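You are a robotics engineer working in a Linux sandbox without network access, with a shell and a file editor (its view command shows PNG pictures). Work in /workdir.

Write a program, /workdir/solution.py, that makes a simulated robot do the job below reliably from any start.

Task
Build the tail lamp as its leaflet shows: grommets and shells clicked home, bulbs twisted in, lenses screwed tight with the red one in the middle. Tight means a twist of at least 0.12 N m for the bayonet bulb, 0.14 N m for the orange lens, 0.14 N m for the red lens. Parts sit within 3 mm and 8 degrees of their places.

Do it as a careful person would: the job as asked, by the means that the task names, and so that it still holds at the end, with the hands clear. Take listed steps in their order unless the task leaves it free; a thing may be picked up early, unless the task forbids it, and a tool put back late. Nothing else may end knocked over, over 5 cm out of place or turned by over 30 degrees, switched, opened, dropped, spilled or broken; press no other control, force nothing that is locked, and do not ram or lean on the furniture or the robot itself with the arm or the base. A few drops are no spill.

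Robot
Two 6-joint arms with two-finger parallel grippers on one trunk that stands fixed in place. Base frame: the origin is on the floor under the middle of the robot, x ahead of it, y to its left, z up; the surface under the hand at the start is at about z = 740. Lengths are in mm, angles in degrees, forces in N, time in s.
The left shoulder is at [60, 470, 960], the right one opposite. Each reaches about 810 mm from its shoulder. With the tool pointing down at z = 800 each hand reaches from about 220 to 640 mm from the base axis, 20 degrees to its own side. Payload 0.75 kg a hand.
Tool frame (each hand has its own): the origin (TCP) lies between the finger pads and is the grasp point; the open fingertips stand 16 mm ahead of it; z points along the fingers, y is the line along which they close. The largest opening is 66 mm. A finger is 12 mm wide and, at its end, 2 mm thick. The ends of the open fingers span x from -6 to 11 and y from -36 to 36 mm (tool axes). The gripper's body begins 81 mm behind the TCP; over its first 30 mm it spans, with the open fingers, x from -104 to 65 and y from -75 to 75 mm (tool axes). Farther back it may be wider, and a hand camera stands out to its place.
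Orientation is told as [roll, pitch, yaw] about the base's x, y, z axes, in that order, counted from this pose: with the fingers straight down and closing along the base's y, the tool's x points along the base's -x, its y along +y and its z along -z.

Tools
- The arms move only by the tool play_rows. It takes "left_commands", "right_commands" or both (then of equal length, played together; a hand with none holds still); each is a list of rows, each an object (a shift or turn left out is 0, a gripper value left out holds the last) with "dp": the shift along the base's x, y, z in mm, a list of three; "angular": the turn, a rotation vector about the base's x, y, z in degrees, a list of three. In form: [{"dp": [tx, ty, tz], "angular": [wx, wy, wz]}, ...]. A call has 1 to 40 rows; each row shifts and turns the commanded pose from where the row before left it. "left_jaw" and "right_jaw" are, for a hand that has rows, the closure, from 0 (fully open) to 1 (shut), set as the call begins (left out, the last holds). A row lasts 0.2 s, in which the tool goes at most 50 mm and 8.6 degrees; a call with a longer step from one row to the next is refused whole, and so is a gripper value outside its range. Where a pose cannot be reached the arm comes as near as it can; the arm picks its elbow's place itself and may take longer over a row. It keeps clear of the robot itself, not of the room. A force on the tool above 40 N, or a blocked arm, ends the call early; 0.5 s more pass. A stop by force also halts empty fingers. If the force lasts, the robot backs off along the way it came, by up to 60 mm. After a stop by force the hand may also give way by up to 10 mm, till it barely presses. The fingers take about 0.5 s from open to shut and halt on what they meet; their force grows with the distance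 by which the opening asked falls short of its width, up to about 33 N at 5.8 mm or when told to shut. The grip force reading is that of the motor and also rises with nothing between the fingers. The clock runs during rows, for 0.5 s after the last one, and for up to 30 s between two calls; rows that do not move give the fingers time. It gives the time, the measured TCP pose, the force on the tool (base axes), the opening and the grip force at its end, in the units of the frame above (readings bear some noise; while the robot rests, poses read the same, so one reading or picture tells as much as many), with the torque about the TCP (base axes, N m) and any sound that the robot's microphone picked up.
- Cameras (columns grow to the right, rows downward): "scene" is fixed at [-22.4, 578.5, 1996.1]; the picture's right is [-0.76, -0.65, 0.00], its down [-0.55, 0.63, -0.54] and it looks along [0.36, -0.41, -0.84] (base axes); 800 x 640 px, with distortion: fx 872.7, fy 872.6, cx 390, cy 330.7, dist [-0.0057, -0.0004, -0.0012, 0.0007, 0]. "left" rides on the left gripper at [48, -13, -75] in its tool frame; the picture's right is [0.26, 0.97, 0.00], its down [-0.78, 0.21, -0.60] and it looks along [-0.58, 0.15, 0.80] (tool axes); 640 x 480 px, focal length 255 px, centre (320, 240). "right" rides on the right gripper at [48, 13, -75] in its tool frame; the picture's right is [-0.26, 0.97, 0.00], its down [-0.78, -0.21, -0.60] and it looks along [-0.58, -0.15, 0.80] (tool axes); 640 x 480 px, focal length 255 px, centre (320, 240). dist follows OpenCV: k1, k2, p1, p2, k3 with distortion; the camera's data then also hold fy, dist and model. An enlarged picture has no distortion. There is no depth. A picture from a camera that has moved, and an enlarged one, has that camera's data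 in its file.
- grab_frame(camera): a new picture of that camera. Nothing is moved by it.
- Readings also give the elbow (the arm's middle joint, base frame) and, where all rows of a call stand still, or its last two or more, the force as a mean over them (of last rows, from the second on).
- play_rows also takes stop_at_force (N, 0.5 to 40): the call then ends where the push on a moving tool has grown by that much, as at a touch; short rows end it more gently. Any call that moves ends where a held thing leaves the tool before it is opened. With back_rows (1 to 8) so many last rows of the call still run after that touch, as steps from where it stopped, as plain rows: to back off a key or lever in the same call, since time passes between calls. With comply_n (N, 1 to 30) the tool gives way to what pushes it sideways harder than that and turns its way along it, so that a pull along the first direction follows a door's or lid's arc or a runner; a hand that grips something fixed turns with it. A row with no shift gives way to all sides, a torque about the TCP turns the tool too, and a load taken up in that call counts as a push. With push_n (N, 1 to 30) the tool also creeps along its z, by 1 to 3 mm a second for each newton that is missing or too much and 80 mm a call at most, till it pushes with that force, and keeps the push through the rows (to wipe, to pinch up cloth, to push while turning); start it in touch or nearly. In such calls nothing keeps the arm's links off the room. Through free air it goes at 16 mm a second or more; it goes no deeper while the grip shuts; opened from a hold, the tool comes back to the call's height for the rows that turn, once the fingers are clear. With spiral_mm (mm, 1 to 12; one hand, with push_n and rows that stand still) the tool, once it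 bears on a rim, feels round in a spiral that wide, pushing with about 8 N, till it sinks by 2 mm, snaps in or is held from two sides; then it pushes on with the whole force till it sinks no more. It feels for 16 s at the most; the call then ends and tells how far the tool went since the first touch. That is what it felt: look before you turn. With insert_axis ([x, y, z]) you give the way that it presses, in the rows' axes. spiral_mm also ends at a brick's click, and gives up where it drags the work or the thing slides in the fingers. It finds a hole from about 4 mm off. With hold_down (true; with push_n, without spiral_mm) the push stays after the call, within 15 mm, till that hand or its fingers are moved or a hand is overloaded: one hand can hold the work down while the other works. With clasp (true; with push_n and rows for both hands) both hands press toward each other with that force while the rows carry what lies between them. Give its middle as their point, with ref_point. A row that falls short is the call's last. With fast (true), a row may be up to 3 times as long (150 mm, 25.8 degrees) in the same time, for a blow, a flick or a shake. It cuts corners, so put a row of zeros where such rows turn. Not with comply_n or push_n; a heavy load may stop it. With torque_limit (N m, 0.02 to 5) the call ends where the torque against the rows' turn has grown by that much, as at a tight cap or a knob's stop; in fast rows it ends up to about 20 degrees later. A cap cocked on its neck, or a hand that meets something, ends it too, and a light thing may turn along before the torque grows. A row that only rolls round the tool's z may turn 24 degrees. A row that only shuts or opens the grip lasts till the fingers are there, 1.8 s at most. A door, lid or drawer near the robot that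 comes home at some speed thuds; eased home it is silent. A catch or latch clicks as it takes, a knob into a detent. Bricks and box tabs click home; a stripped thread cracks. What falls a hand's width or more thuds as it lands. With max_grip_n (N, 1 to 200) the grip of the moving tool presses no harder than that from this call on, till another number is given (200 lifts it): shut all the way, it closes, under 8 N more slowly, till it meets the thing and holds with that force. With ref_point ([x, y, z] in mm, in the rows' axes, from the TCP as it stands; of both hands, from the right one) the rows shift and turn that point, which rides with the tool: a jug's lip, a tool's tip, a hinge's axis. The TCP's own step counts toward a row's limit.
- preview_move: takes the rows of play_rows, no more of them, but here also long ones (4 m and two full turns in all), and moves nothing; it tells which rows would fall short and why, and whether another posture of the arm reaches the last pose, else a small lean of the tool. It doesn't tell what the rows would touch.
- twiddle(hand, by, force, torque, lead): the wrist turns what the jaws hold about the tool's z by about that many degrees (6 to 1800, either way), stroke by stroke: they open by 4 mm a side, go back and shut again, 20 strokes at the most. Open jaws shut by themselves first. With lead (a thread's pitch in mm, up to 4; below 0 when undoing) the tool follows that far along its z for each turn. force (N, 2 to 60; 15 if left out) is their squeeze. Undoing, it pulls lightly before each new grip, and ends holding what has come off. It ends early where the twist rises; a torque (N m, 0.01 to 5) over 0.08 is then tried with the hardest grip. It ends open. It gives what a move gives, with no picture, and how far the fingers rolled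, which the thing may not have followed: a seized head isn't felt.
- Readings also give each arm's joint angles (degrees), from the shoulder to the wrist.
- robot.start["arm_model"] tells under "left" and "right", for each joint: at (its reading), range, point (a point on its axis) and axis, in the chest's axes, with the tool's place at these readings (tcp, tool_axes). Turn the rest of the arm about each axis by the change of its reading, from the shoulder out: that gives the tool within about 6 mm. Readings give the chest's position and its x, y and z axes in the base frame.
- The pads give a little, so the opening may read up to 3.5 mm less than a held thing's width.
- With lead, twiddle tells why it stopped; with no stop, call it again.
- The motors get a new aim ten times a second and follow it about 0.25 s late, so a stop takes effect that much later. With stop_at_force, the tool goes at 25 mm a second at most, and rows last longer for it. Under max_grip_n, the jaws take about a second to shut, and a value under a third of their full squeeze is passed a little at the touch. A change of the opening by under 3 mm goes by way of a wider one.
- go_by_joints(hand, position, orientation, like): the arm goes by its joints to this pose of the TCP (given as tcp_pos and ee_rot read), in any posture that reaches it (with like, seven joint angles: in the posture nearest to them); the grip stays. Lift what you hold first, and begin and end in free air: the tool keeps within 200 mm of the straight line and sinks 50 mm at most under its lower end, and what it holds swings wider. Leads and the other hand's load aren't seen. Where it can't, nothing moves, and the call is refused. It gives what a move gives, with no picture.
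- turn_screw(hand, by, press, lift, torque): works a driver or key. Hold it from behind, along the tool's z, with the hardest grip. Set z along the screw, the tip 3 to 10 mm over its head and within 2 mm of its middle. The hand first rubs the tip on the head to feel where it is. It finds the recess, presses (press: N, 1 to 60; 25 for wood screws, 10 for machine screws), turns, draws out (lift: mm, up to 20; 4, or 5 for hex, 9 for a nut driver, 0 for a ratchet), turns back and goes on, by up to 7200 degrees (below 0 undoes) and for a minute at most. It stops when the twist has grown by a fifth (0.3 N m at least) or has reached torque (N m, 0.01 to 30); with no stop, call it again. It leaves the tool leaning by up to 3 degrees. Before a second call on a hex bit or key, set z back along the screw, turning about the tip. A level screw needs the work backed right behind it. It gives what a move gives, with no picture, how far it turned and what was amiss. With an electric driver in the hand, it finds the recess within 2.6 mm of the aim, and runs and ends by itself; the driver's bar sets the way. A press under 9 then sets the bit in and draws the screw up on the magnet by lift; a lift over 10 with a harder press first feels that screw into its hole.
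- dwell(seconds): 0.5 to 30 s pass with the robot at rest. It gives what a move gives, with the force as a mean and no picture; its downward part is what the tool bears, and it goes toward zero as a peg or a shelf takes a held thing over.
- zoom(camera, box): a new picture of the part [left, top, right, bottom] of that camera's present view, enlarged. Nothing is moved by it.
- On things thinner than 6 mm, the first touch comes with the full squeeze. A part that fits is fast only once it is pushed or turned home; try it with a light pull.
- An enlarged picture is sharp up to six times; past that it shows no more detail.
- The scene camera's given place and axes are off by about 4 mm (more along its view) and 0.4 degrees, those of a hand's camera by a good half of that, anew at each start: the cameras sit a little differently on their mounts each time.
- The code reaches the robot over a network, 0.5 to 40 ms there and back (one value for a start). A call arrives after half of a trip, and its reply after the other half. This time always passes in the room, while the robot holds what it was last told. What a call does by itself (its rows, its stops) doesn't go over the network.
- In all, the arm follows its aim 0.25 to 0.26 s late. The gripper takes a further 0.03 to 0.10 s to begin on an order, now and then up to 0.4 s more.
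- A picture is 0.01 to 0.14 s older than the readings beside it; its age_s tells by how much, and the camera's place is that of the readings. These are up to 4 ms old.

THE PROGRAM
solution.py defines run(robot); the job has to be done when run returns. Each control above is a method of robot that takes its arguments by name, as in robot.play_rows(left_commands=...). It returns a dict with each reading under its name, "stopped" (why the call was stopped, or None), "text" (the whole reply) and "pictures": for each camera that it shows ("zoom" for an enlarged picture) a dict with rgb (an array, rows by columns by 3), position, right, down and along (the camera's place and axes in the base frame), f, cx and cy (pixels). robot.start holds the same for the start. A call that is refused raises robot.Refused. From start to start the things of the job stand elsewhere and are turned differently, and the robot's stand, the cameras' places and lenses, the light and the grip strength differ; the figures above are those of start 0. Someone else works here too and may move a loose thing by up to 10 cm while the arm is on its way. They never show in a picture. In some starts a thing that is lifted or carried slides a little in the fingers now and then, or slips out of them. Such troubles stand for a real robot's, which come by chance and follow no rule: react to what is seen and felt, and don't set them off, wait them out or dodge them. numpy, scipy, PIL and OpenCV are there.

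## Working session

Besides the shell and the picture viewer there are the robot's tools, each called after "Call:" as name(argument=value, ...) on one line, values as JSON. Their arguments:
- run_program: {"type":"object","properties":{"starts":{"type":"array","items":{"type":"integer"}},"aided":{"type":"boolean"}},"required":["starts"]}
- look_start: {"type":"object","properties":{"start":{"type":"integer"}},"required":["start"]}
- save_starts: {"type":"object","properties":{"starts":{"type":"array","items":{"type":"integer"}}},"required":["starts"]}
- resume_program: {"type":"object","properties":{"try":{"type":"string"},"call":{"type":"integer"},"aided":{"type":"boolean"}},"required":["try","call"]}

Start 0 reads:
time: 0.0
left_tcp_pos: [373.7, 260.5, 1082.2]
left_ee_rot: [0.5, 0.7, -0.1]
left_contact_force: [0.1, 0.1, 0.2]
left_moment: [0.03, 0.01, -0.02]
left_finger_gap: 65.9
left_grasp_force: 0.1
left_joint angles: [33.7, 4.3, 0.0, 80.6, 0.0, 96.1, 33.6]
left_elbow: [129.4, 427.7, 1255.9]
right_tcp_pos: [275.7, -84.9, 1049.1]
right_ee_rot: [-0.8, 0.4, 0.2]
right_contact_force: [-0.9, 0.6, -0.2]
right_moment: [-0.01, -0.04, 0.0]
right_finger_gap: 66.2
right_grasp_force: 0.0
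right_joint angles: [60.7, 17.2, 0.0, 69.1, 0.0, 94.7, 60.5]
right_elbow: [128.4, -342.6, 1229.6]
chest position: [0.0, 0.1, 960.0]
chest axes: [[1.0, 0.0, 0.0], [0.0, 1.0, 0.0], [0.0, 0.0, 1.0]]
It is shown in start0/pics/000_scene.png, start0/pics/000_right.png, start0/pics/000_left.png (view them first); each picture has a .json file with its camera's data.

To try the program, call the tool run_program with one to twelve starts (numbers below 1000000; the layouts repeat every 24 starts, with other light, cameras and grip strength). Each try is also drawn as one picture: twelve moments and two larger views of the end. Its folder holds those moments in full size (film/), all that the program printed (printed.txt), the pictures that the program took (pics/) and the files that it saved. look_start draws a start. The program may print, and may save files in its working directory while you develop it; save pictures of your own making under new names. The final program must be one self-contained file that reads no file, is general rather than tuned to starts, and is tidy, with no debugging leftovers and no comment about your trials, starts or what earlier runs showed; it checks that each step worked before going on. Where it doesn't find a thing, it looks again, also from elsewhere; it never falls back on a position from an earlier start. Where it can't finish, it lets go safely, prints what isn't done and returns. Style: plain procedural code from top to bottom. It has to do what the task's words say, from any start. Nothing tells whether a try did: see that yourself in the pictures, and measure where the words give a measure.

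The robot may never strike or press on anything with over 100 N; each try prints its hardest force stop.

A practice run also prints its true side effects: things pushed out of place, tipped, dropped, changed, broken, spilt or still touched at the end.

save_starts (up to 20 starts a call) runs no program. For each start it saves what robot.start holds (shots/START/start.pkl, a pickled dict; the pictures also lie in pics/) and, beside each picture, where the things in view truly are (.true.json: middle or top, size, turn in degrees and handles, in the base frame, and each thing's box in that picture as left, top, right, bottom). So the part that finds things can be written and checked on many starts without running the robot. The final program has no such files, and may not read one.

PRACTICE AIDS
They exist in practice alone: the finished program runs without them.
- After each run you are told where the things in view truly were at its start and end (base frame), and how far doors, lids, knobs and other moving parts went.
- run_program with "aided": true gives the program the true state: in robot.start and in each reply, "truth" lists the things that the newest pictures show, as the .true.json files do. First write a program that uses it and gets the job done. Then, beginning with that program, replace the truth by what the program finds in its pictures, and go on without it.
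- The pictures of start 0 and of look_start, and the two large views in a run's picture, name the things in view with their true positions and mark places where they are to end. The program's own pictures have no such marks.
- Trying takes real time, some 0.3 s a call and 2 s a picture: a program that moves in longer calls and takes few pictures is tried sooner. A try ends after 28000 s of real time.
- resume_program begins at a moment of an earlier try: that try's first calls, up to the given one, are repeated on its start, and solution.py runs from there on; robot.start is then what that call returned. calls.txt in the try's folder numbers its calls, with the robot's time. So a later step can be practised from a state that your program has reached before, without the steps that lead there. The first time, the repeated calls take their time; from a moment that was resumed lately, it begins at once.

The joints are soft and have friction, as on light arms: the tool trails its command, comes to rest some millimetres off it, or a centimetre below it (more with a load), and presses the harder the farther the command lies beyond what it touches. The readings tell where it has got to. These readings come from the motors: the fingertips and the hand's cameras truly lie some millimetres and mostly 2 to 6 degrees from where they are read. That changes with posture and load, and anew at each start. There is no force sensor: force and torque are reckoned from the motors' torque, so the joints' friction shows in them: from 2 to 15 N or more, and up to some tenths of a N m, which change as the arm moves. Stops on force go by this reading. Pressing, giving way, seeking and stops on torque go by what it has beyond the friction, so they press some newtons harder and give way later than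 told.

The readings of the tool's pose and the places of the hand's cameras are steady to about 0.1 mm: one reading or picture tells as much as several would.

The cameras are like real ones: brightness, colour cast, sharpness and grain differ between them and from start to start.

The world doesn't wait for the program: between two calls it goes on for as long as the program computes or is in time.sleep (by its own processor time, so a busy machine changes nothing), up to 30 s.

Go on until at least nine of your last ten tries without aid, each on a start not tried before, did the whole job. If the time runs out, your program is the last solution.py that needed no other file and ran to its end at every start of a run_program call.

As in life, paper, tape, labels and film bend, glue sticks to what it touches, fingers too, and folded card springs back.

```bash
cd /workdir; ls -laR . | head -50; nproc; free -g; python3 -V
```

```text
.:
total 16
drwxr-xr-x  4 agent agent 4096 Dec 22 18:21 .
drwxr-xr-x 22 root  root  4096 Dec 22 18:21 ..
drwxr-xr-x  2 agent agent 4096 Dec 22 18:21 pics
drwxr-xr-x  3 agent agent 4096 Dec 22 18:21 start0

./pics:
total 8
drwxr-xr-x 2 agent agent 4096 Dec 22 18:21 .
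drwxr-xr-x 4 agent agent 4096 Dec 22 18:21 ..

./start0:
total 12
drwxr-xr-x 3 agent agent 4096 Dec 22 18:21 .
drwxr-xr-x 4 agent agent 4096 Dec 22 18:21 ..
drwxr-xr-x 2 agent agent 4096 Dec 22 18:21 pics

./start0/pics:
total 1444
drwxr-xr-x 2 agent agent   4096 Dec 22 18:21 .
drwxr-xr-x 3 agent agent   4096 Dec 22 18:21 ..
-rw-r--r-- 1 agent agent    196 Jan  1  1970 000_left.json
-rw-r--r-- 1 agent agent 403694 Jan  1  1970 000_left.png
-rw-r--r-- 1 agent agent    198 Jan  1  1970 000_right.json
-rw-r--r-- 1 agent agent 399993 Jan  1  1970 000_right.png
-rw-r--r-- 1 agent agent    274 Jan  1  1970 000_scene.json
-rw-r--r-- 1 agent agent 649297 Jan  1  1970 000_scene.png
2
               total        used        free      shared  buff/cache   available
Mem:               3           0           3           0           0           3
Swap:              0           0           0
Python 3.13.15
```

View /workdir/start0/pics/000_scene.png

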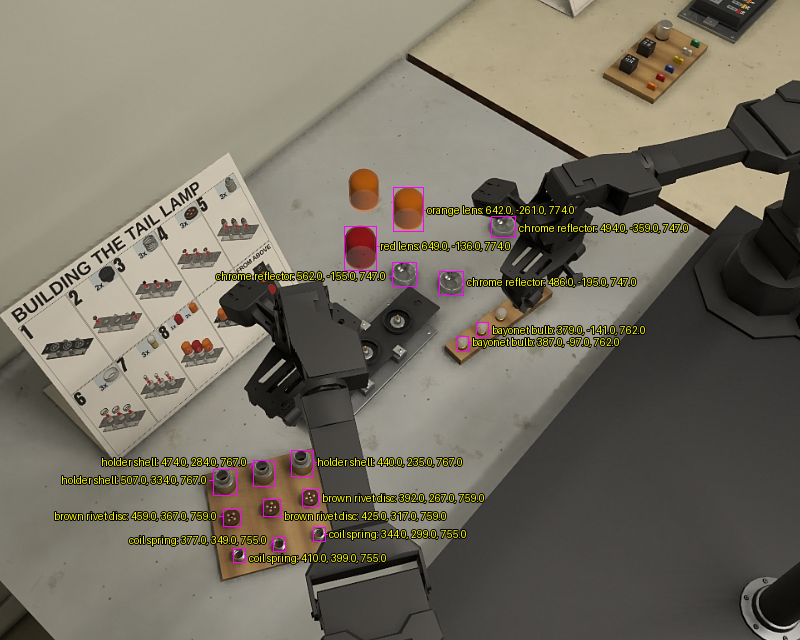

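View /workdir/start0/pics/000_right.png

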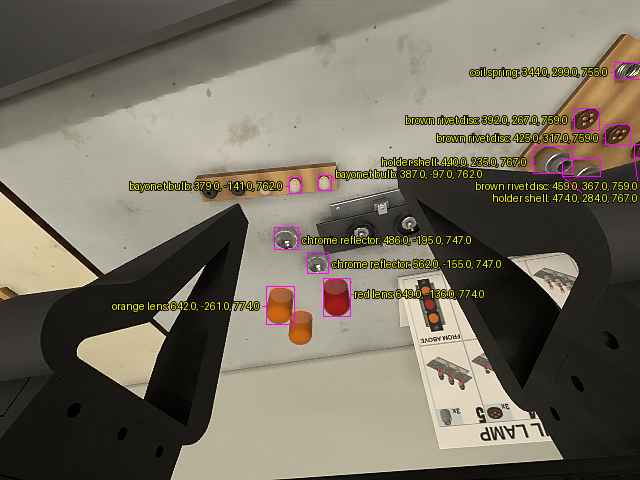

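View /workdir/start0/pics/000_left.png

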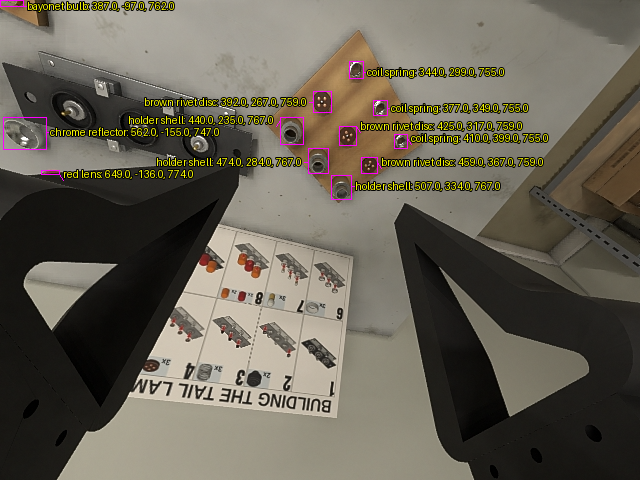

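Call:
save_starts(starts=[0,1,2,3,4,5,6,7,8,9,10,11])

```text
shots/0: start.pkl, pics/000_scene.true.json, pics/000_right.true.json, pics/000_left.true.json
shots/1: start.pkl, pics/000_scene.true.json, pics/000_right.true.json, pics/000_left.true.json
shots/2: start.pkl, pics/000_scene.true.json, pics/000_right.true.json, pics/000_left.true.json
shots/3: start.pkl, pics/000_scene.true.json, pics/000_right.true.json, pics/000_left.true.json
shots/4: start.pkl, pics/000_scene.true.json, pics/000_right.true.json, pics/000_left.true.json
shots/5: start.pkl, pics/000_scene.true.json, pics/000_right.true.json, pics/000_left.true.json
shots/6: start.pkl, pics/000_scene.true.json, pics/000_right.true.json, pics/000_left.true.json
shots/7: start.pkl, pics/000_scene.true.json, pics/000_right.true.json, pics/000_left.true.json
shots/8: start.pkl, pics/000_scene.true.json, pics/000_right.true.json, pics/000_left.true.json
shots/9: start.pkl, pics/000_scene.true.json, pics/000_right.true.json, pics/000_left.true.json
shots/10: start.pkl, pics/000_scene.true.json, pics/000_right.true.json, pics/000_left.true.json
shots/11: start.pkl, pics/000_scene.true.json, pics/000_right.true.json, pics/000_left.true.json
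```

```bash
cd /workdir; cat start0/pics/*.json; pip list 2>/dev/null
```

```text
{"position": [326.5, 247.3, 1157.5], "right": [-0.2541, 0.9671, 0.0125], "down": [0.7836, 0.1983, 0.5887], "along": [0.5668, 0.1594, -0.8083], "f": 254.6, "cx": 320.0, "cy": 240.0, "age_s": 0.039}{"position": [227.9, -71.6, 1124.5], "right": [0.2533, 0.9673, -0.0157], "down": [0.7811, -0.1949, 0.5931], "along": [0.5707, -0.1625, -0.8049], "f": 254.6, "cx": 320.0, "cy": 240.0, "age_s": 0.051}{"position": [-22.4, 578.5, 1996.1], "right": [-0.756, -0.6545, 0.0], "down": [-0.5492, 0.6344, -0.544], "along": [0.356, -0.4113, -0.8391], "f": 872.7, "cx": 390.0, "cy": 330.7, "fy": 872.6, "dist": [-0.0057, -0.0004, -0.0012, 0.0007, 0], "model": "radial", "age_s": 0.023}
```

```bash
cd /workdir; cat shots/0/pics/000_scene.true.json; echo; cat shots/0/pics/000_left.true.json; echo; python3 -c "
import pickle
d=pickle.load(open('shots/0/start.pkl','rb'))
for k,v in d.items():
    if k=='pictures':
        for c,p in v.items(): print(c,{kk:(vv if kk!='rgb' else vv.shape) for kk,vv in p.items()})
    else: print(k,':',v)
"; python3 -c "import cv2,scipy,numpy,PIL;print(cv2.__version__,scipy.__version__,numpy.__version__,PIL.__version__)"; python3 -c "import matplotlib"; python3 -c "import torch"; python3 -c "import sklearn"; which gcc g++ cc
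```

```text
{"time_s": 0.0, "things": [{"name": "coil spring", "centre": [410.0, 399.0, 755.0], "size": [18.0, 18.0, 14.0], "yaw": -124.0, "tilt": 0, "foot_top_z": [748.0, 762.0], "box": [233, 548, 245, 562]}, {"name": "brown rivet disc", "centre": [459.0, 367.0, 759.0], "size": [26.0, 26.0, 6.0], "yaw": -124.0, "tilt": 0, "foot_top_z": [756.0, 762.0], "box": [223, 509, 240, 526]}, {"name": "chrome reflector", "centre": [486.0, -195.0, 747.0], "size": [43.0, 43.0, 14.0], "yaw": -57.0, "tilt": 0, "foot_top_z": [740.0, 754.0], "box": [439, 271, 463, 295]}, {"name": "coil spring", "centre": [377.0, 349.0, 755.0], "size": [18.0, 18.0, 14.0], "yaw": -54.0, "tilt": 0, "foot_top_z": [748.0, 762.0], "box": [273, 537, 285, 551]}, {"name": "brown rivet disc", "centre": [425.0, 317.0, 759.0], "size": [26.0, 26.0, 6.0], "yaw": -99.0, "tilt": 0, "foot_top_z": [756.0, 762.0], "box": [263, 499, 280, 516]}, {"name": "chrome reflector", "centre": [562.0, -155.0, 747.0], "size": [43.0, 43.0, 14.0], "yaw": -69.0, "tilt": 0, "foot_top_z": [740.0, 754.0], "box": [392, 262, 416, 286]}, {"name": "coil spring", "centre": [344.0, 299.0, 755.0], "size": [18.0, 18.0, 14.0], "yaw": 16.0, "tilt": 0, "foot_top_z": [748.0, 762.0], "box": [313, 527, 325, 541]}, {"name": "brown rivet disc", "centre": [392.0, 267.0, 759.0], "size": [26.0, 26.0, 6.0], "yaw": -74.0, "tilt": 0, "foot_top_z": [756.0, 762.0], "box": [302, 489, 318, 506]}, {"name": "chrome reflector", "centre": [494.0, -359.0, 747.0], "size": [43.0, 43.0, 14.0], "yaw": -65.0, "tilt": 0, "foot_top_z": [740.0, 754.0], "box": [491, 216, 515, 237]}, {"name": "holder shell", "centre": [507.0, 334.0, 767.0], "size": [31.0, 31.0, 39.0], "yaw": -124.0, "tilt": 0, "foot_top_z": [748.0, 787.0], "box": [213, 469, 236, 495]}, {"name": "bayonet bulb", "centre":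 [387.0, -97.0, 762.0], "size": [19.0, 19.0, 37.0], "yaw": -99.0, "tilt": 0, "foot_top_z": [744.0, 781.0], "box": [457, 336, 468, 351]}, {"name": "orange lens", "centre": [642.0, -261.0, 774.0], "size": [57.0, 57.0, 68.0], "yaw": -95.0, "tilt": 0, "foot_top_z": [740.0, 808.0], "box": [393, 187, 423, 231]}, {"name": "holder shell", "centre": [474.0, 284.0, 767.0], "size": [31.0, 31.0, 39.0], "yaw": -124.0, "tilt": 0, "foot_top_z": [748.0, 787.0], "box": [253, 460, 274, 486]}, {"name": "bayonet bulb", "centre": [379.0, -141.0, 762.0], "size": [19.0, 19.0, 37.0], "yaw": -99.0, "tilt": 0, "foot_top_z": [744.0, 781.0], "box": [476, 322, 488, 336]}, {"name": "red lens", "centre": [649.0, -136.0, 774.0], "size": [57.0, 57.0, 68.0], "yaw": -88.0, "tilt": 0, "foot_top_z": [740.0, 808.0], "box": [344, 226, 376, 270]}, {"name": "holder shell", "centre": [440.0, 235.0, 767.0], "size": [31.0, 31.0, 39.0], "yaw": -124.0, "tilt": 0, "foot_top_z": [748.0, 787.0], "box": [291, 450, 313, 476]}]}
{"time_s": 0.0, "things": [{"name": "coil spring", "centre": [410.0, 399.0, 755.0], "size": [18.0, 18.0, 14.0], "yaw": -124.0, "tilt": 0, "foot_top_z": [748.0, 762.0], "box": [394, 134, 407, 148]}, {"name": "brown rivet disc", "centre": [459.0, 367.0, 759.0], "size": [26.0, 26.0, 6.0], "yaw": -124.0, "tilt": 0, "foot_top_z": [756.0, 762.0], "box": [361, 157, 377, 173]}, {"name": "chrome reflector", "centre": [486.0, -195.0, 747.0], "size": [43.0, 43.0, 14.0], "yaw": -57.0, "tilt": 0, "foot_top_z": [740.0, 754.0]}, {"name": "coil spring", "centre": [377.0, 349.0, 755.0], "size": [18.0, 18.0, 14.0], "yaw": -54.0, "tilt": 0, "foot_top_z": [748.0, 762.0], "box": [373, 100, 387, 115]}, {"name": "brown rivet disc", "centre": [425.0, 317.0, 759.0], "size": [26.0, 26.0, 6.0], "yaw": -99.0, "tilt": 0, "foot_top_z":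 [756.0, 762.0], "box": [339, 126, 356, 145]}, {"name": "chrome reflector", "centre": [562.0, -155.0, 747.0], "size": [43.0, 43.0, 14.0], "yaw": -69.0, "tilt": 0, "foot_top_z": [740.0, 754.0], "box": [3, 117, 46, 149]}, {"name": "coil spring", "centre": [344.0, 299.0, 755.0], "size": [18.0, 18.0, 14.0], "yaw": 16.0, "tilt": 0, "foot_top_z": [748.0, 762.0], "box": [349, 61, 363, 78]}, {"name": "brown rivet disc", "centre": [392.0, 267.0, 759.0], "size": [26.0, 26.0, 6.0], "yaw": -74.0, "tilt": 0, "foot_top_z": [756.0, 762.0], "box": [313, 91, 331, 112]}, {"name": "chrome reflector", "centre": [494.0, -359.0, 747.0], "size": [43.0, 43.0, 14.0], "yaw": -65.0, "tilt": 0, "foot_top_z": [740.0, 754.0]}, {"name": "holder shell", "centre": [507.0, 334.0, 767.0], "size": [31.0, 31.0, 39.0], "yaw": -124.0, "tilt": 0, "foot_top_z": [748.0, 787.0], "box": [331, 175, 351, 199]}, {"name": "bayonet bulb", "centre": [387.0, -97.0, 762.0], "size": [19.0, 19.0, 37.0], "yaw": -99.0, "tilt": 0, "foot_top_z": [744.0, 781.0], "box": [0, 0, 23, 6]}, {"name": "orange lens", "centre": [642.0, -261.0, 774.0], "size": [57.0, 57.0, 68.0], "yaw": -95.0, "tilt": 0, "foot_top_z": [740.0, 808.0]}, {"name": "holder shell", "centre": [474.0, 284.0, 767.0], "size": [31.0, 31.0, 39.0], "yaw": -124.0, "tilt": 0, "foot_top_z": [748.0, 787.0], "box": [308, 148, 328, 173]}, {"name": "bayonet bulb", "centre": [379.0, -141.0, 762.0], "size": [19.0, 19.0, 37.0], "yaw": -99.0, "tilt": 0, "foot_top_z": [744.0, 781.0]}, {"name": "red lens", "centre": [649.0, -136.0, 774.0], "size": [57.0, 57.0, 68.0], "yaw": -88.0, "tilt": 0, "foot_top_z": [740.0, 808.0], "box": [41, 170, 59, 174]}, {"name": "holder shell", "centre": [440.0, 235.0, 767.0], "size": [31.0, 31.0, 39.0], "yaw": -124.0, "tilt": 0, "foot_top_z": [748.0, 787.0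], "box": [280, 117, 303, 144]}]}
stopped : None
text : time: 0.0
left_tcp_pos: [373.7, 260.5, 1082.2]
left_ee_rot: [0.5, 0.7, -0.1]
left_contact_force: [0.1, 0.1, 0.2]
left_moment: [0.03, 0.01, -0.02]
left_finger_gap: 65.9
left_grasp_force: 0.1
left_joint angles: [33.7, 4.3, 0.0, 80.6, 0.0, 96.1, 33.6]
left_elbow: [129.4, 427.7, 1255.9]
right_tcp_pos: [275.7, -84.9, 1049.1]
right_ee_rot: [-0.8, 0.4, 0.2]
right_contact_force: [-0.9, 0.6, -0.2]
right_moment: [-0.01, -0.04, 0.0]
right_finger_gap: 66.2
right_grasp_force: 0.0
right_joint angles: [60.7, 17.2, 0.0, 69.1, 0.0, 94.7, 60.5]
right_elbow: [128.4, -342.6, 1229.6]
chest position: [0.0, 0.1, 960.0]
chest axes: [[1.0, 0.0, 0.0], [0.0, 1.0, 0.0], [0.0, 0.0, 1.0]]
time : 0.0
left_tcp_pos : [373.7, 260.5, 1082.2]
left_ee_rot : [0.5, 0.7, -0.1]
left_contact_force : [0.1, 0.1, 0.2]
left_moment : [0.03, 0.01, -0.02]
left_finger_gap : 65.9
left_grasp_force : 0.1
left_joint angles : [33.7, 4.3, 0.0, 80.6, 0.0, 96.1, 33.6]
left_elbow : [129.4, 427.7, 1255.9]
right_tcp_pos : [275.7, -84.9, 1049.1]
right_ee_rot : [-0.8, 0.4, 0.2]
right_contact_force : [-0.9, 0.6, -0.2]
right_moment : [-0.01, -0.04, 0.0]
right_finger_gap : 66.2
right_grasp_force : 0.0
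right_joint angles : [60.7, 17.2, 0.0, 69.1, 0.0, 94.7, 60.5]
right_elbow : [128.4, -342.6, 1229.6]
chest position : [0.0, 0.1, 960.0]
chest axes : [[1.0, 0.0, 0.0], [0.0, 1.0, 0.0], [0.0, 0.0, 1.0]]
scene {'position': array([ -22.4,  578.5, 1996.1]), 'right': array([-0.756 , -0.6545,  0.    ]), 'down': array([-0.5492,  0.6344, -0.544 ]), 'along': array([ 0.356 , -0.4113, -0.8391]), 'f': 872.7, 'cx': 390.0, 'cy': 330.7, 'fy': 872.6, 'dist': array([-0.0057, -0.0004, -0.0012,  0.0007,  0.    ]), 'model': 'radial', 'age_s': 0.023, 'rgb': (640, 800, 3)}
right {'position': array([ 227.9,  -71.6, 1124.5]), 'right': array([ 0.2533,  0.9673, -0.0157]), 'down': array([ 0.7811, -0.1949,  0.5931]), 'along': array([ 0.5707, -0.1625, -0.8049]), 'f': 254.6, 'cx': 320.0, 'cy': 240.0, 'age_s': 0.051, 'rgb': (480, 640, 3)}
left {'position': array([ 326.5,  247.3, 1157.5]), 'right': array([-0.2541,  0.9671,  0.0125]), 'down': array([0.7836, 0.1983, 0.5887]), 'along': array([ 0.5668,  0.1594, -0.8083]), 'f': 254.6, 'cx': 320.0, 'cy': 240.0, 'age_s': 0.039, 'rgb': (480, 640, 3)}
arm_model : {'left': {'at': [33.75, 4.27, 0.0, 80.55, -0.04, 96.09, 33.61], 'range': [[-175.0, 175.0], [-104.0, 70.0], [0.0, 0.0], [2.0, 178.0], [-175.0, 175.0], [-105.0, 126.0], [-175.0, 175.0]], 'point': [[60.0, 470.0, -48.1], [60.0, 470.0, 0.0], [60.0, 470.0, 0.0], [128.0, 424.6, 294.7], [293.6, 313.9, 312.8], [376.4, 258.6, 321.8], [375.0, 259.6, 217.1]], 'axis': [[0.0, 0.0, -1.0], [0.5555, 0.8315, 0.0], [0.0, 0.0, 0.0], [0.5555, 0.8315, 0.0], [-0.8281, 0.5533, -0.0902], [0.5555, 0.8315, 0.0007], [0.0129, -0.0095, 0.9999]], 'slides': [False, False, False, False, False, False, False], 'tcp': [373.9, 260.5, 122.1], 'tool_axes': [[-0.9999, 0.0015, 0.0121], [0.0016, 1.0, 0.0095], [-0.0121, 0.0095, -0.9999]]}, 'right':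 {'at': [60.75, 17.18, 0.0, 69.07, 0.02, 94.68, 60.53], 'range': [[-175.0, 175.0], [-104.0, 70.0], [0.0, 0.0], [2.0, 178.0], [-175.0, 175.0], [-105.0, 126.0], [-175.0, 175.0]], 'point': [[60.0, -470.0, -48.0], [60.0, -470.0, 0.0], [60.0, -470.0, 0.0], [131.1, -343.0, 269.0], [228.6, -168.9, 282.1], [277.4, -81.9, 288.6], [276.5, -83.3, 183.9]], 'axis': [[0.0, 0.0, 1.0], [-0.8725, 0.4887, 0.0], [0.0, 0.0, 0.0], [-0.8725, 0.4887, 0.0], [0.4876, 0.8706, 0.0654], [-0.8725, 0.4886, 0.0004], [-0.0083, -0.014, -0.9999]], 'slides': [False, False, False, False, False, False, False], 'tcp': [275.8, -84.7, 88.9], 'tool_axes': [[-1.0, -0.003, 0.0076], [-0.0031, 0.9999, -0.014], [-0.0075, -0.014, -0.9999]]}}
4.12.0 1.16.1 2.3.5 12.3.0Traceback (most recent call last):
  File "<string>", line 1, in <module>
    import matplotlib
ModuleNotFoundError: No module named 'matplotlib'
Traceback (most recent call last):
  File "<string>", line 1, in <module>
    import torch
ModuleNotFoundError: No module named 'torch'
Traceback (most recent call last):
  File "<string>", line 1, in <module>
    import sklearn
ModuleNotFoundError: No module named 'sklearn'
which: no gcc in (/usr/local/sbin:/usr/local/bin:/usr/sbin:/usr/bin:/sbin:/bin)
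which: no g++ in (/usr/local/sbin:/usr/local/bin:/usr/sbin:/usr/bin:/sbin:/bin)
which: no cc in (/usr/local/sbin:/usr/local/bin:/usr/sbin:/usr/bin:/sbin:/bin)
```

Call:
save_starts(starts=[12,13,14,15,16,17,18,19,20,21,22,23])

```text
shots/12: start.pkl, pics/000_scene.true.json, pics/000_right.true.json, pics/000_left.true.json
shots/13: start.pkl, pics/000_scene.true.json, pics/000_right.true.json, pics/000_left.true.json
shots/14: start.pkl, pics/000_scene.true.json, pics/000_right.true.json, pics/000_left.true.json
shots/15: start.pkl, pics/000_scene.true.json, pics/000_right.true.json, pics/000_left.true.json
shots/16: start.pkl, pics/000_scene.true.json, pics/000_right.true.json, pics/000_left.true.json
shots/17: start.pkl, pics/000_scene.true.json, pics/000_right.true.json, pics/000_left.true.json
shots/18: start.pkl, pics/000_scene.true.json, pics/000_right.true.json, pics/000_left.true.json
shots/19: start.pkl, pics/000_scene.true.json, pics/000_right.true.json, pics/000_left.true.json
shots/20: start.pkl, pics/000_scene.true.json, pics/000_right.true.json, pics/000_left.true.json
shots/21: start.pkl, pics/000_scene.true.json, pics/000_right.true.json, pics/000_left.true.json
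shots/22: start.pkl, pics/000_scene.true.json, pics/000_right.true.json, pics/000_left.true.json
shots/23: start.pkl, pics/000_scene.true.json, pics/000_right.true.json, pics/000_left.true.json
```

```bash
cd /workdir; mkdir -p tmp; cat > tmp/mont.py <<'E'
import pickle, numpy as np, cv2
for g in range(4):
    ims=[]
    for s in range(g*6,g*6+6):
        d=pickle.load(open(f'shots/{s}/start.pkl','rb'))
        im=d['pictures']['scene']['rgb'][:,:,::-1].copy()
        cv2.putText(im,str(s),(10,40),0,1.2,(0,0,255),2)
        ims.append(cv2.resize(im,(640,512),interpolation=cv2.INTER_AREA))
    cv2.imwrite(f'tmp/m{g}.png',np.vstack([np.hstack(ims[:3]),np.hstack(ims[3:])]))
E
python3 tmp/mont.py; python3 -c "
import json,glob,collections,pickle
for s in range(24):
    th={}
    for c in ['scene','left','right']:
        for t in json.load(open(f'shots/{s}/pics/000_{c}.true.json'))['things']:
            th[(t['name'],tuple(t['centre']))]=t
    d=pickle.load(open(f'shots/{s}/start.pkl','rb'))
    print(s,d['left_tcp_pos'],d['right_tcp_pos'],d['chest position'],d['pictures']['scene']['position'])
    by=collections.defaultdict(list)
    for (n,c),t in th.items(): by[n].append([int(x) for x in c])
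    print('   ',dict(by))
"
```

```text
0 [373.7, 260.5, 1082.2] [275.7, -84.9, 1049.1] [0.0, 0.1, 960.0] [ -22.4  578.5 1996.1]
    {'coil spring': [[410, 399, 755], [377, 349, 755], [344, 299, 755]], 'brown rivet disc': [[459, 367, 759], [425, 317, 759], [392, 267, 759]], 'chrome reflector': [[486, -195, 747], [562, -155, 747], [494, -359, 747]], 'holder shell': [[507, 334, 767], [474, 284, 767], [440, 235, 767]], 'bayonet bulb': [[387, -97, 762], [379, -141, 762]], 'orange lens': [[642, -261, 774]], 'red lens': [[649, -136, 774]]}
1 [311.0, 167.4, 1084.5] [331.1, -120.2, 988.4] [0.1, -0.0, 960.1] [ 117.6  711.9 1398.2]
    {'coil spring': [[338, 288, 755], [370, 238, 755], [403, 188, 755]], 'brown rivet disc': [[386, 320, 759], [419, 269, 759], [452, 219, 759]], 'chrome reflector': [[546, -145, 747], [520, -267, 747], [503, -381, 747]], 'holder shell': [[435, 351, 767], [468, 301, 767], [500, 251, 767]], 'bayonet bulb': [[420, -227, 762], [422, -272, 762]], 'orange lens': [[732, -186, 774]], 'red lens': [[618, -197, 774]]}
2 [410.3, 277.1, 990.9] [327.9, -129.6, 1019.7] [0.0, -0.1, 960.1] [ 220.8  564.5 1655.5]
    {'coil spring': [[383, 350, 755], [402, 293, 755], [422, 236, 755]], 'brown rivet disc': [[437, 369, 759], [457, 312, 759], [477, 255, 759]], 'chrome reflector': [[573, -140, 747], [535, -244, 747], [576, -381, 747]], 'holder shell': [[492, 388, 767], [512, 331, 767], [532, 275, 767]], 'bayonet bulb': [[404, -193, 762], [411, -237, 762]], 'orange lens': [[697, -257, 774]], 'red lens': [[669, -156, 774]]}
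3 [462.8, 341.6, 1001.2] [340.5, -90.8, 1015.6] [0.1, 0.1, 960.1] [ 191.1  591.9 1637.3]
    {'coil spring': [[471, 412, 755], [442, 359, 755], [413, 306, 755]], 'brown rivet disc': [[522, 384, 759], [493, 331, 759], [464, 279, 759]], 'chrome reflector': [[554, -180, 747], [482, -231, 747], [442, -388, 747]], 'holder shell': [[572, 356, 767], [544, 303, 767], [515, 251, 767]], 'bayonet bulb': [[384, -98, 762], [393, -142, 762]], 'orange lens': [[621, -256, 774]], 'red lens': [[628, -151, 774]]}
4 [366.3, 199.9, 1017.6] [277.1, -79.6, 1083.9] [-0.1, -0.0, 960.1] [ 116.6  691.6 1369.7]
    {'coil spring': [[454, 343, 755], [446, 283, 755], [437, 224, 755]], 'brown rivet disc': [[511, 334, 759], [503, 275, 759], [495, 216, 759]], 'chrome reflector': [[604, -199, 747], [518, -198, 747], [548, -381, 747]], 'holder shell': [[569, 326, 767], [560, 267, 767], [552, 207, 767]], 'bayonet bulb': [[427, -163, 762], [427, -208, 762]], 'orange lens': [[719, -231, 774]], 'red lens': [[651, -103, 774]]}
5 [424.5, 287.5, 1021.7] [276.8, -81.2, 1074.7] [0.1, -0.0, 960.0] [ 173.5 -191.8 1809.2]
    {'coil spring': [[403, 346, 755], [428, 292, 755], [453, 237, 755]], 'brown rivet disc': [[455, 370, 759], [480, 316, 759], [505, 261, 759]], 'chrome reflector': [[603, -144, 747], [581, -277, 747], [493, -313, 747]], 'holder shell': [[508, 394, 767], [533, 340, 767], [558, 285, 767]], 'bayonet bulb': [[393, -62, 762], [407, -105, 762]], 'orange lens': [[682, -261, 774]], 'red lens': [[683, -145, 774]]}
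6 [303.0, 181.5, 1076.6] [342.7, -79.4, 967.7] [0.0, -0.0, 960.0] [ 197.9 -174.1 1798.7]
    {'coil spring': [[451, 369, 755], [426, 314, 755], [402, 260, 755]], 'brown rivet disc': [[504, 345, 759], [479, 291, 759], [455, 236, 759]], 'chrome reflector': [[536, -145, 747], [551, -285, 747], [544, -382, 747]], 'holder shell': [[557, 321, 767], [532, 267, 767], [507, 212, 767]], 'bayonet bulb': [[473, -145, 762], [458, -187, 762]], 'orange lens': [[719, -223, 774]], 'red lens': [[616, -167, 774]]}
7 [350.3, 228.1, 1064.5] [335.3, -108.6, 1004.0] [-0.2, 0.0, 960.2] [  69.8 -701.6 1939.9]
    {'coil spring': [[436, 408, 755], [434, 348, 755], [433, 288, 755]], 'brown rivet disc': [[493, 406, 759], [492, 346, 759], [491, 286, 759]], 'chrome reflector': [[547, -206, 747], [538, -287, 747], [469, -383, 747]], 'holder shell': [[551, 405, 767], [550, 345, 767], [549, 285, 767]], 'bayonet bulb': [[340, -158, 762], [367, -193, 762]], 'orange lens': [[653, -246, 774]], 'red lens': [[633, -129, 774]]}
8 [368.9, 258.5, 1047.5] [338.4, -96.1, 1027.6] [-0.0, 0.2, 960.1] [ 244.9 -270.  1793. ]
    {'coil spring': [[337, 323, 755], [347, 264, 755], [358, 205, 755]], 'brown rivet disc': [[394, 333, 759], [405, 274, 759], [415, 215, 759]], 'chrome reflector': [[563, -149, 747], [577, -225, 747], [516, -389, 747]], 'holder shell': [[451, 343, 767], [462, 284, 767], [472, 225, 767]], 'bayonet bulb': [[378, -145, 762], [397, -186, 762]], 'orange lens': [[656, -251, 774]], 'red lens': [[645, -82, 774]]}
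9 [347.5, 232.4, 1067.1] [337.0, -103.5, 1018.8] [0.0, -0.1, 960.1] [ 211.  -236.2 1787.4]
    {'coil spring': [[419, 331, 755], [435, 273, 755], [450, 215, 755]], 'brown rivet disc': [[475, 346, 759], [491, 288, 759], [506, 231, 759]], 'chrome reflector': [[552, -158, 747], [618, -274, 747], [534, -314, 747]], 'holder shell': [[531, 361, 767], [547, 304, 767], [562, 246, 767]], 'bayonet bulb': [[466, -178, 762], [457, -222, 762]], 'orange lens': [[699, -255, 774]], 'red lens': [[619, -44, 774]]}
10 [405.0, 226.5, 1008.2] [334.4, -111.1, 1006.6] [0.1, 0.1, 960.3] [ 266.3  313.7 1795.3]
    {'coil spring': [[404, 345, 755], [433, 292, 755], [462, 240, 755]], 'brown rivet disc': [[455, 373, 759], [484, 320, 759], [513, 268, 759]], 'chrome reflector': [[533, -167, 747], [532, -248, 747], [469, -346, 747]], 'holder shell': [[505, 401, 767], [534, 348, 767], [564, 296, 767]], 'bayonet bulb': [[350, -128, 762], [376, -165, 762]], 'orange lens': [[654, -237, 774]], 'red lens': [[608, -154, 774]]}
11 [351.6, 225.7, 1070.1] [336.1, -104.5, 1028.0] [0.1, 0.1, 960.0] [ 142.   841.  1386.5]
    {'coil spring': [[335, 382, 755], [357, 326, 755], [379, 270, 755]], 'brown rivet disc': [[389, 403, 759], [411, 347, 759], [433, 291, 759]], 'chrome reflector': [[497, -209, 747], [499, -279, 747], [488, -370, 747]], 'holder shell': [[443, 424, 767], [465, 368, 767], [487, 312, 767]], 'bayonet bulb': [[358, -182, 762], [370, -226, 762]], 'orange lens': [[669, -247, 774]], 'red lens': [[615, -134, 774]]}
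12 [349.2, 228.8, 1028.8] [343.8, -74.1, 967.0] [-0.0, -0.1, 960.1] [ 168.9 -279.8 1783.9]
    {'coil spring': [[342, 311, 755], [354, 252, 755], [365, 193, 755]], 'brown rivet disc': [[399, 322, 759], [410, 263, 759], [422, 205, 759]], 'chrome reflector': [[578, -144, 747], [537, -286, 747], [477, -375, 747]], 'holder shell': [[455, 334, 767], [467, 275, 767], [479, 216, 767]], 'bayonet bulb': [[389, -91, 762], [409, -131, 762]], 'orange lens': [[713, -211, 774]], 'red lens': [[610, -218, 774]]}
13 [383.3, 259.6, 1000.6] [344.4, -69.9, 967.3] [0.0, -0.1, 960.0] [-142.9  753.8 1828.5]
    {'coil spring': [[373, 340, 755], [406, 290, 755], [440, 241, 755]], 'brown rivet disc': [[421, 372, 759], [454, 323, 759], [488, 273, 759]], 'chrome reflector': [[468, -215, 747], [460, -284, 747], [536, -347, 747]], 'holder shell': [[469, 405, 767], [502, 355, 767], [536, 306, 767]], 'bayonet bulb': [[379, -84, 762], [352, -120, 762]], 'orange lens': [[614, -250, 774]], 'red lens': [[625, -110, 774]]}
14 [389.4, 244.3, 1013.3] [344.5, -71.6, 967.3] [-0.0, 0.2, 960.0] [ 142.6 1048.9 1533.3]
    {'coil spring': [[516, 344, 755], [532, 286, 755], [548, 229, 755]], 'brown rivet disc': [[572, 360, 759], [588, 302, 759], [604, 244, 759]], 'chrome reflector': [[533, -193, 747], [525, -277, 747], [626, -254, 747]], 'holder shell': [[628, 375, 767], [644, 317, 767], [660, 259, 767]], 'bayonet bulb': [[445, -169, 762], [429, -211, 762]], 'orange lens': [[698, -246, 774]], 'red lens': [[645, -94, 774]]}
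15 [315.7, 159.0, 1050.2] [341.7, -83.5, 1027.7] [-0.1, 0.1, 960.0] [ 191.9  234.8 1819.7]
    {'coil spring': [[337, 317, 755], [365, 264, 755], [393, 211, 755]], 'brown rivet disc': [[388, 344, 759], [416, 291, 759], [444, 238, 759]], 'chrome reflector': [[618, -121, 747], [527, -226, 747]], 'holder shell': [[439, 371, 767], [467, 318, 767], [495, 265, 767]], 'bayonet bulb': [[287, -152, 762], [312, -190, 762], [337, -227, 762]], 'orange lens': [[636, -258, 774]], 'red lens': [[715, -120, 774]]}
16 [408.7, 229.3, 1013.1] [343.4, -78.3, 993.0] [-0.1, -0.1, 960.0] [ 194.7 -177.4 1774.9]
    {'coil spring': [[488, 352, 755], [478, 293, 755], [467, 234, 755]], 'brown rivet disc': [[545, 342, 759], [535, 283, 759], [524, 224, 759]], 'chrome reflector': [[614, -66, 747], [513, -250, 747], [501, -399, 747]], 'holder shell': [[602, 332, 767], [592, 273, 767], [582, 214, 767]], 'bayonet bulb': [[411, -207, 762], [392, -247, 762]], 'orange lens': [[629, -263, 774]], 'red lens': [[622, -146, 774]]}
17 [342.1, 239.7, 1090.9] [346.1, -65.3, 967.5] [0.1, -0.1, 960.1] [  -7.5 -578.2 1993. ]
    {'coil spring': [[346, 361, 755], [378, 310, 755], [410, 259, 755]], 'brown rivet disc': [[395, 391, 759], [427, 341, 759], [459, 290, 759]], 'chrome reflector': [[517, -191, 747], [565, -285, 747], [496, -268, 747]], 'holder shell': [[445, 422, 767], [476, 372, 767], [508, 321, 767]], 'bayonet bulb': [[422, -153, 762], [412, -197, 762]], 'orange lens': [[705, -239, 774]], 'red lens': [[630, -131, 774]]}
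18 [360.9, 209.4, 1051.3] [345.8, -68.4, 999.9] [-0.0, -0.0, 959.9] [ -84.2 -679.6 1884.9]
    {'coil spring': [[342, 301, 755], [373, 250, 755], [405, 199, 755]], 'brown rivet disc': [[391, 331, 759], [423, 280, 759], [454, 229, 759]], 'chrome reflector': [[462, -152, 747], [572, -179, 747], [650, -256, 747]], 'holder shell': [[441, 362, 767], [472, 311, 767], [504, 260, 767]], 'bayonet bulb': [[398, -222, 762], [412, -265, 762]], 'orange lens': [[757, -206, 774]], 'red lens': [[656, -179, 774]]}
19 [322.4, 266.3, 1066.0] [348.3, -49.5, 1001.5] [0.1, 0.0, 959.9] [ 146.1  793.9 1495.2]
    {'coil spring': [[366, 421, 755], [350, 364, 755], [334, 306, 755]], 'brown rivet disc': [[422, 406, 759], [406, 348, 759], [389, 290, 759]], 'chrome reflector': [[530, -173, 747], [468, -281, 747], [434, -383, 747]], 'holder shell': [[478, 390, 767], [461, 332, 767], [445, 274, 767]], 'bayonet bulb': [[404, -87, 762], [404, -132, 762]], 'orange lens': [[727, -152, 774]], 'red lens': [[615, -215, 774]]}
20 [363.9, 205.3, 1050.0] [349.4, -47.9, 993.2] [-0.1, 0.1, 960.0] [-210.  -835.6 1687.1]
    {'coil spring': [[394, 407, 755], [366, 354, 755], [338, 301, 755]], 'brown rivet disc': [[445, 380, 759], [417, 327, 759], [390, 274, 759]], 'chrome reflector': [[524, -145, 747], [633, -248, 747], [557, -340, 747]], 'holder shell': [[496, 354, 767], [469, 300, 767], [441, 247, 767]], 'bayonet bulb': [[373, -111, 762], [374, -156, 762]], 'orange lens': [[708, -251, 774]], 'red lens': [[633, -162, 774]]}
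21 [348.3, 230.9, 1089.4] [331.2, -121.4, 1052.6] [-0.1, -0.0, 959.9] [ 186.6  825.3 1217.6]
    {'coil spring': [[401, 349, 755], [403, 289, 755], [404, 229, 755]], 'brown rivet disc': [[459, 351, 759], [460, 291, 759], [462, 231, 759]], 'chrome reflector': [[609, -155, 747], [543, -239, 747], [467, -376, 747]], 'holder shell': [[517, 353, 767], [518, 293, 767], [520, 233, 767]], 'bayonet bulb': [[369, -91, 762], [391, -131, 762]], 'orange lens': [[615, -248, 774]], 'red lens': [[613, -67, 774]]}
22 [352.9, 223.0, 1031.5] [341.0, -88.0, 995.3] [-0.0, 0.1, 959.8] [ 221.6  948.4 1781.1]
    {'coil spring': [[469, 394, 755], [464, 335, 755], [460, 275, 755]], 'brown rivet disc': [[527, 390, 759], [522, 330, 759], [518, 270, 759]], 'chrome reflector': [[539, -208, 747], [471, -213, 747], [553, -290, 747]], 'holder shell': [[585, 385, 767], [580, 326, 767], [575, 266, 767]], 'bayonet bulb': [[310, -82, 762], [330, -122, 762]], 'orange lens': [[675, -258, 774]], 'red lens': [[611, -168, 774]]}
23 [350.2, 271.0, 990.5] [343.5, -78.7, 1038.3] [0.1, -0.2, 960.1] [ 238.9  580.1 1703.4]
    {'coil spring': [[396, 398, 755], [389, 339, 755], [381, 279, 755]], 'brown rivet disc': [[453, 391, 759], [446, 332, 759], [439, 272, 759]], 'chrome reflector': [[536, -174, 747], [486, -253, 747], [603, -272, 747]], 'holder shell': [[511, 384, 767], [504, 325, 767], [497, 265, 767]], 'bayonet bulb': [[347, -202, 762], [363, -244, 762]], 'orange lens': [[731, -185, 774]], 'red lens': [[624, -168, 774]]}
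```

View /workdir/tmp/m0.png

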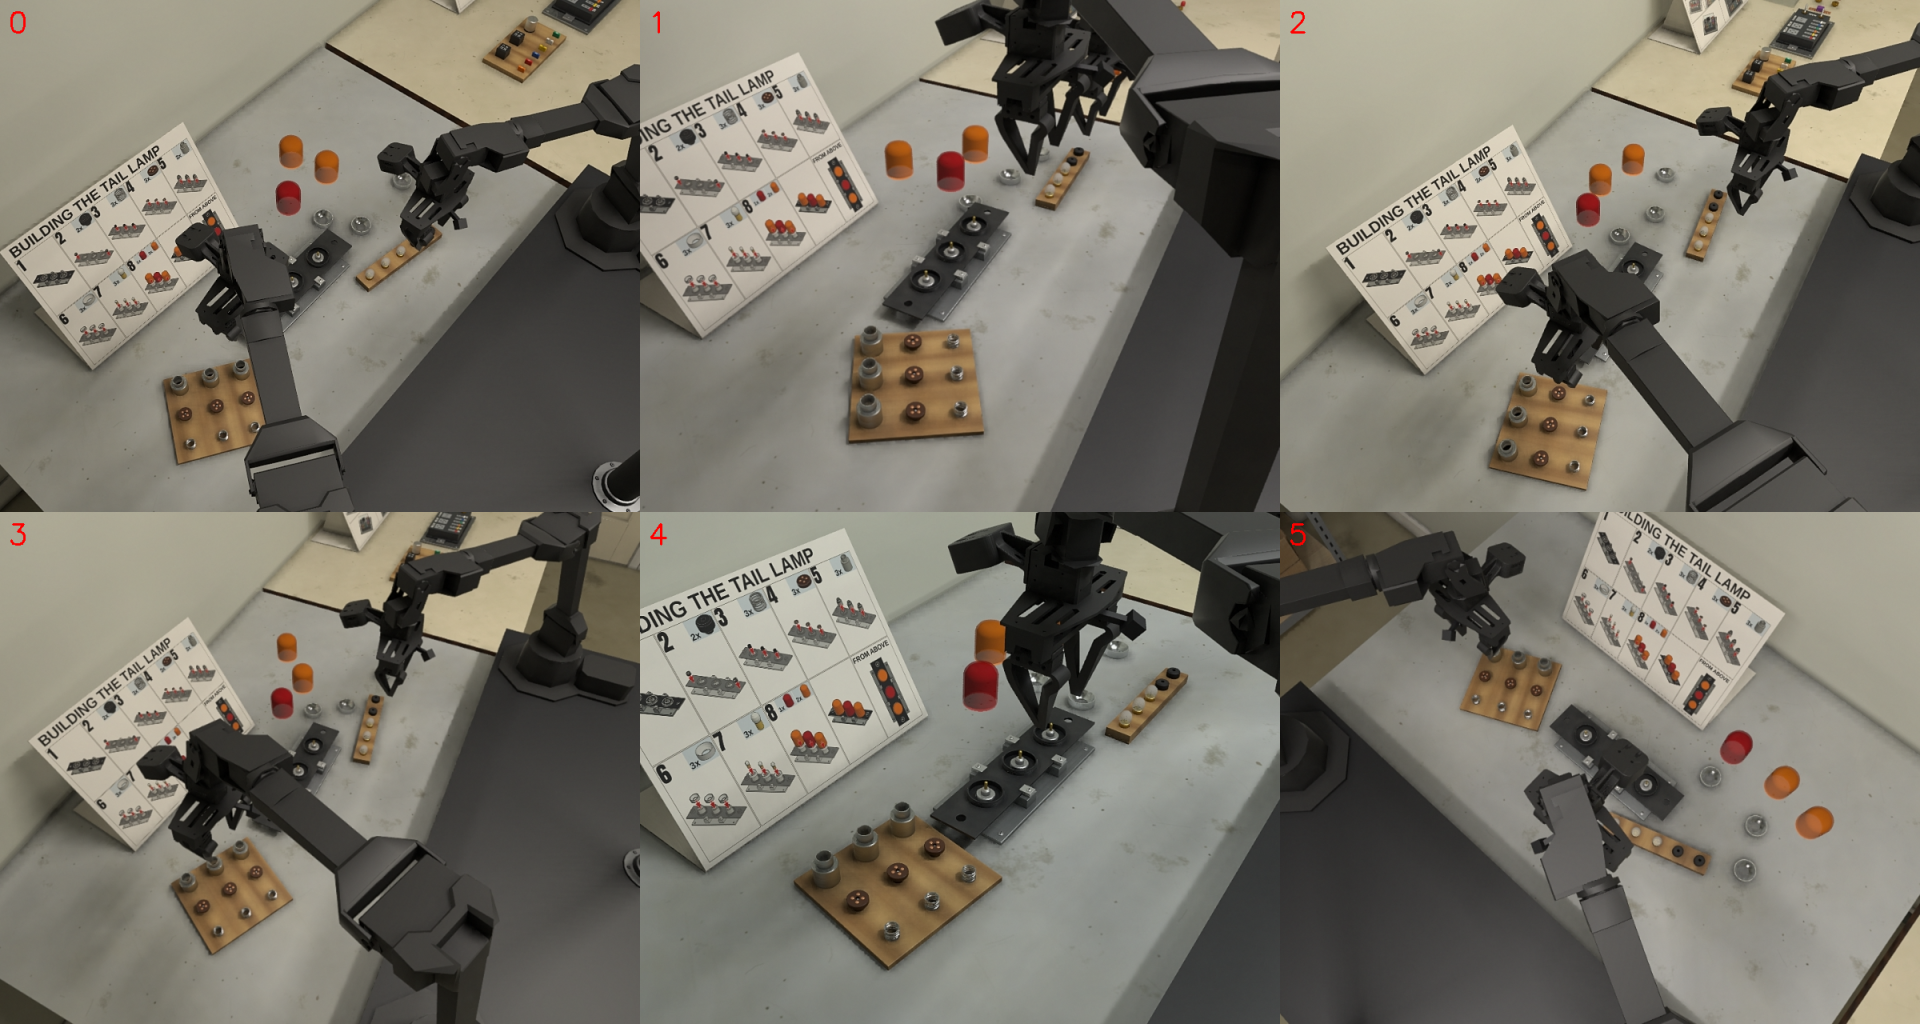

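```bash
cd /workdir; cat > solution.py <<'E'
import cv2, numpy as np
def run(robot):
    print(robot.start.get('truth'))
    print([m for m in dir(robot) if not m.startswith('_')])
    def z(name, cam, box):
        r = robot.zoom(camera=cam, box=box)
        p = r['pictures']['zoom']
        print(name, {k:(v if k!='rgb' else v.shape) for k,v in p.items()}, r['text'])
        cv2.imwrite(name+'.png', p['rgb'][:,:,::-1])
    z('l1','scene',[0,80,200,240])
    z('l2','scene',[130,20,330,180])
    z('l3','scene',[0,240,200,400])
    z('l4','scene',[170,160,370,320])
    z('p1','scene',[350,280,510,408])
    z('p2','scene',[450,230,610,358])
    z('t1','scene',[200,350,400,510])
    z('t2','scene',[250,430,450,590])
    z('s1','scene',[560,180,720,308])
    z('r1','scene',[380,120,580,280])
E
```

```text
(no output)
```

Call:
run_program(starts=[4], aided=true)

```text
start 4: the program ran to its end; ended at 1 s after 10 calls; force stops 0; side effects: none; picture: runs/003_start4/film.png
truly, at the start (base frame, mm): coil spring middle [454.0, 343.0, 755.0], turned -98.0 degrees; brown rivet disc middle [511.0, 334.0, 759.0], turned -98.0 degrees; chrome reflector middle [604.0, -199.0, 747.0], turned -108.0 degrees; coil spring middle [446.0, 283.0, 755.0], turned -28.0 degrees; brown rivet disc middle [503.0, 275.0, 759.0], turned -73.0 degrees; chrome reflector middle [518.0, -198.0, 747.0], turned -81.0 degrees; coil spring middle [437.0, 224.0, 755.0], turned 42.0 degrees; brown rivet disc middle [495.0, 216.0, 759.0], turned -48.0 degrees; chrome reflector middle [548.0, -381.0, 747.0], turned -77.0 degrees; holder shell middle [569.0, 326.0, 767.0], turned -98.0 degrees; bayonet bulb middle [427.0, -163.0, 762.0], turned -90.0 degrees; orange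 lens middle [719.0, -231.0, 774.0], turned -68.0 degrees; holder shell middle [560.0, 267.0, 767.0], turned -98.0 degrees; bayonet bulb middle [427.0, -208.0, 762.0], turned -90.0 degrees; red lens middle [651.0, -103.0, 774.0], turned -120.0 degrees; holder shell middle [552.0, 207.0, 767.0], turned -98.0 degrees
truly, at the end (base frame, mm): coil spring middle [454.0, 343.0, 755.0], turned -98.0 degrees; brown rivet disc middle [511.0, 334.0, 759.0], turned -98.0 degrees; chrome reflector middle [604.0, -199.0, 747.0], turned -108.0 degrees; coil spring middle [446.0, 283.0, 755.0], turned -28.0 degrees; brown rivet disc middle [503.0, 275.0, 759.0], turned -73.0 degrees; chrome reflector middle [518.0, -198.0, 747.0], turned -81.0 degrees; coil spring middle [437.0, 224.0, 755.0], turned 42.0 degrees; brown rivet disc middle [495.0, 216.0, 759.0], turned -48.0 degrees; chrome reflector middle [548.0, -381.0, 747.0], turned -77.0 degrees; holder shell middle [569.0, 326.0, 767.0], turned -98.0 degrees; bayonet bulb middle [427.0, -163.0, 762.0], turned -90.0 degrees; orange lens middle [719.0, -231.0, 774.0], turned -68.0 degrees; holder shell middle [560.0, 267.0, 767.0], turned -98.0 degrees; bayonet bulb middle [427.0, -208.0, 762.0], turned -90.0 degrees; red lens middle [651.0, -103.0, 774.0], turned -120.0 degrees; holder shell middle [552.0, 207.0, 767.0], turned -98.0 degrees
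3)} 3.99 times; it has an f, cx and cy of its own
l3 {'position': array([ 116.6,  691.6, 1369.7]), 'right': array([-0.7976, -0.6032,  0.    ]), 'down': array([-0.3786,  0.5006, -0.7785]), 'along': array([ 0.4696, -0.6209, -0.6277]), 'f': 3475.8, 'cx': 1557.1, 'cy': 361.7, 'age_s': 0.037, 'rgb': (640, 800, 3)} 3.98 times; it has an f, cx and cy of its own
l4 {'position': array([ 116.6,  691.6, 1369.7]), 'right': array([-0.7976, -0.6032,  0.    ]), 'down': array([-0.3786,  0.5006, -0.7785]), 'along': array([ 0.4696, -0.6209, -0.6277]), 'f': 3487.4, 'cx': 879.9, 'cy': 682.2, 'age_s': 0.04, 'rgb': (640, 800, 3)} 4.00 times; it has an f, cx and cy of its own
p1 {'position': array([ 116.6,  691.6, 1369.7]), 'right': array([-0.7976, -0.6032,  0.    ]), 'down': array([-0.3786,  0.5006, -0.7785]), 'along': array([ 0.4696, -0.6209, -0.6277]), 'f': 4361.0, 'cx': 200.1, 'cy': 253.3, 'age_s': 0.044, 'rgb': (640, 800, 3)} 5.00 times; it has an f, cx and cy of its own
p2 {'position': array([ 116.6,  691.6, 1369.7]), 'right': array([-0.7976, -0.6032,  0.    ]), 'down': array([-0.3786,  0.5006, -0.7785]), 'along': array([ 0.4696, -0.6209, -0.6277]), 'f': 4363.4, 'cx': -299.9, 'cy': 503.1, 'age_s': 0.047, 'rgb': (640, 800, 3)} 5.00 times; it has an f, cx and cy of its own
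t1 {'position': array([ 116.6,  691.6, 1369.7]), 'right': array([-0.7976, -0.6032,  0.    ]), 'down': array([-0.3786,  0.5006, -0.7785]), 'along': array([ 0.4696, -0.6209, -0.6277]), 'f': 3483.4, 'cx': 759.7, 'cy': -77.3, 'age_s': 0.051, 'rgb': (640, 800, 3)} 3.99 times; it has an f, cx and cy of its own
t2 {'position': array([ 116.6,  691.6, 1369.7]), 'right': array([-0.7976, -0.6032,  0.    ]), 'down': array([-0.3786,  0.5006, -0.7785]), 'along': array([ 0.4696, -0.6209, -0.6277]), 'f': 3479.8, 'cx': 560.0, 'cy': -396.4, 'age_s': 0.031, 'rgb': (640, 800, 3)} 3.99 times; it has an f, cx and cy of its own
s1 {'position': array([ 116.6,  691.6, 1369.7]), 'right': array([-0.7976, -0.6032,  0.    ]), 'down': array([-0.3786,  0.5006, -0.7785]), 'along': array([ 0.4696, -0.6209, -0.6277]), 'f': 4361.0, 'cx': -849.3, 'cy': 752.6, 'age_s': 0.025, 'rgb': (640, 800, 3)} 5.00 times; it has an f, cx and cy of its own
r1 {'position': array([ 116.6,  691.6, 1369.7]), 'right': array([-0.7976, -0.6032,  0.    ]), 'down': array([-0.3786,  0.5006, -0.7785]), 'along': array([ 0.4696, -0.6209, -0.6277]), 'f': 3490.6, 'cx': 40.1, 'cy': 842.3, 'age_s': 0.028, 'rgb': (640, 800, 3)} 4.00 times; it has an f, cx and cy of its own
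```

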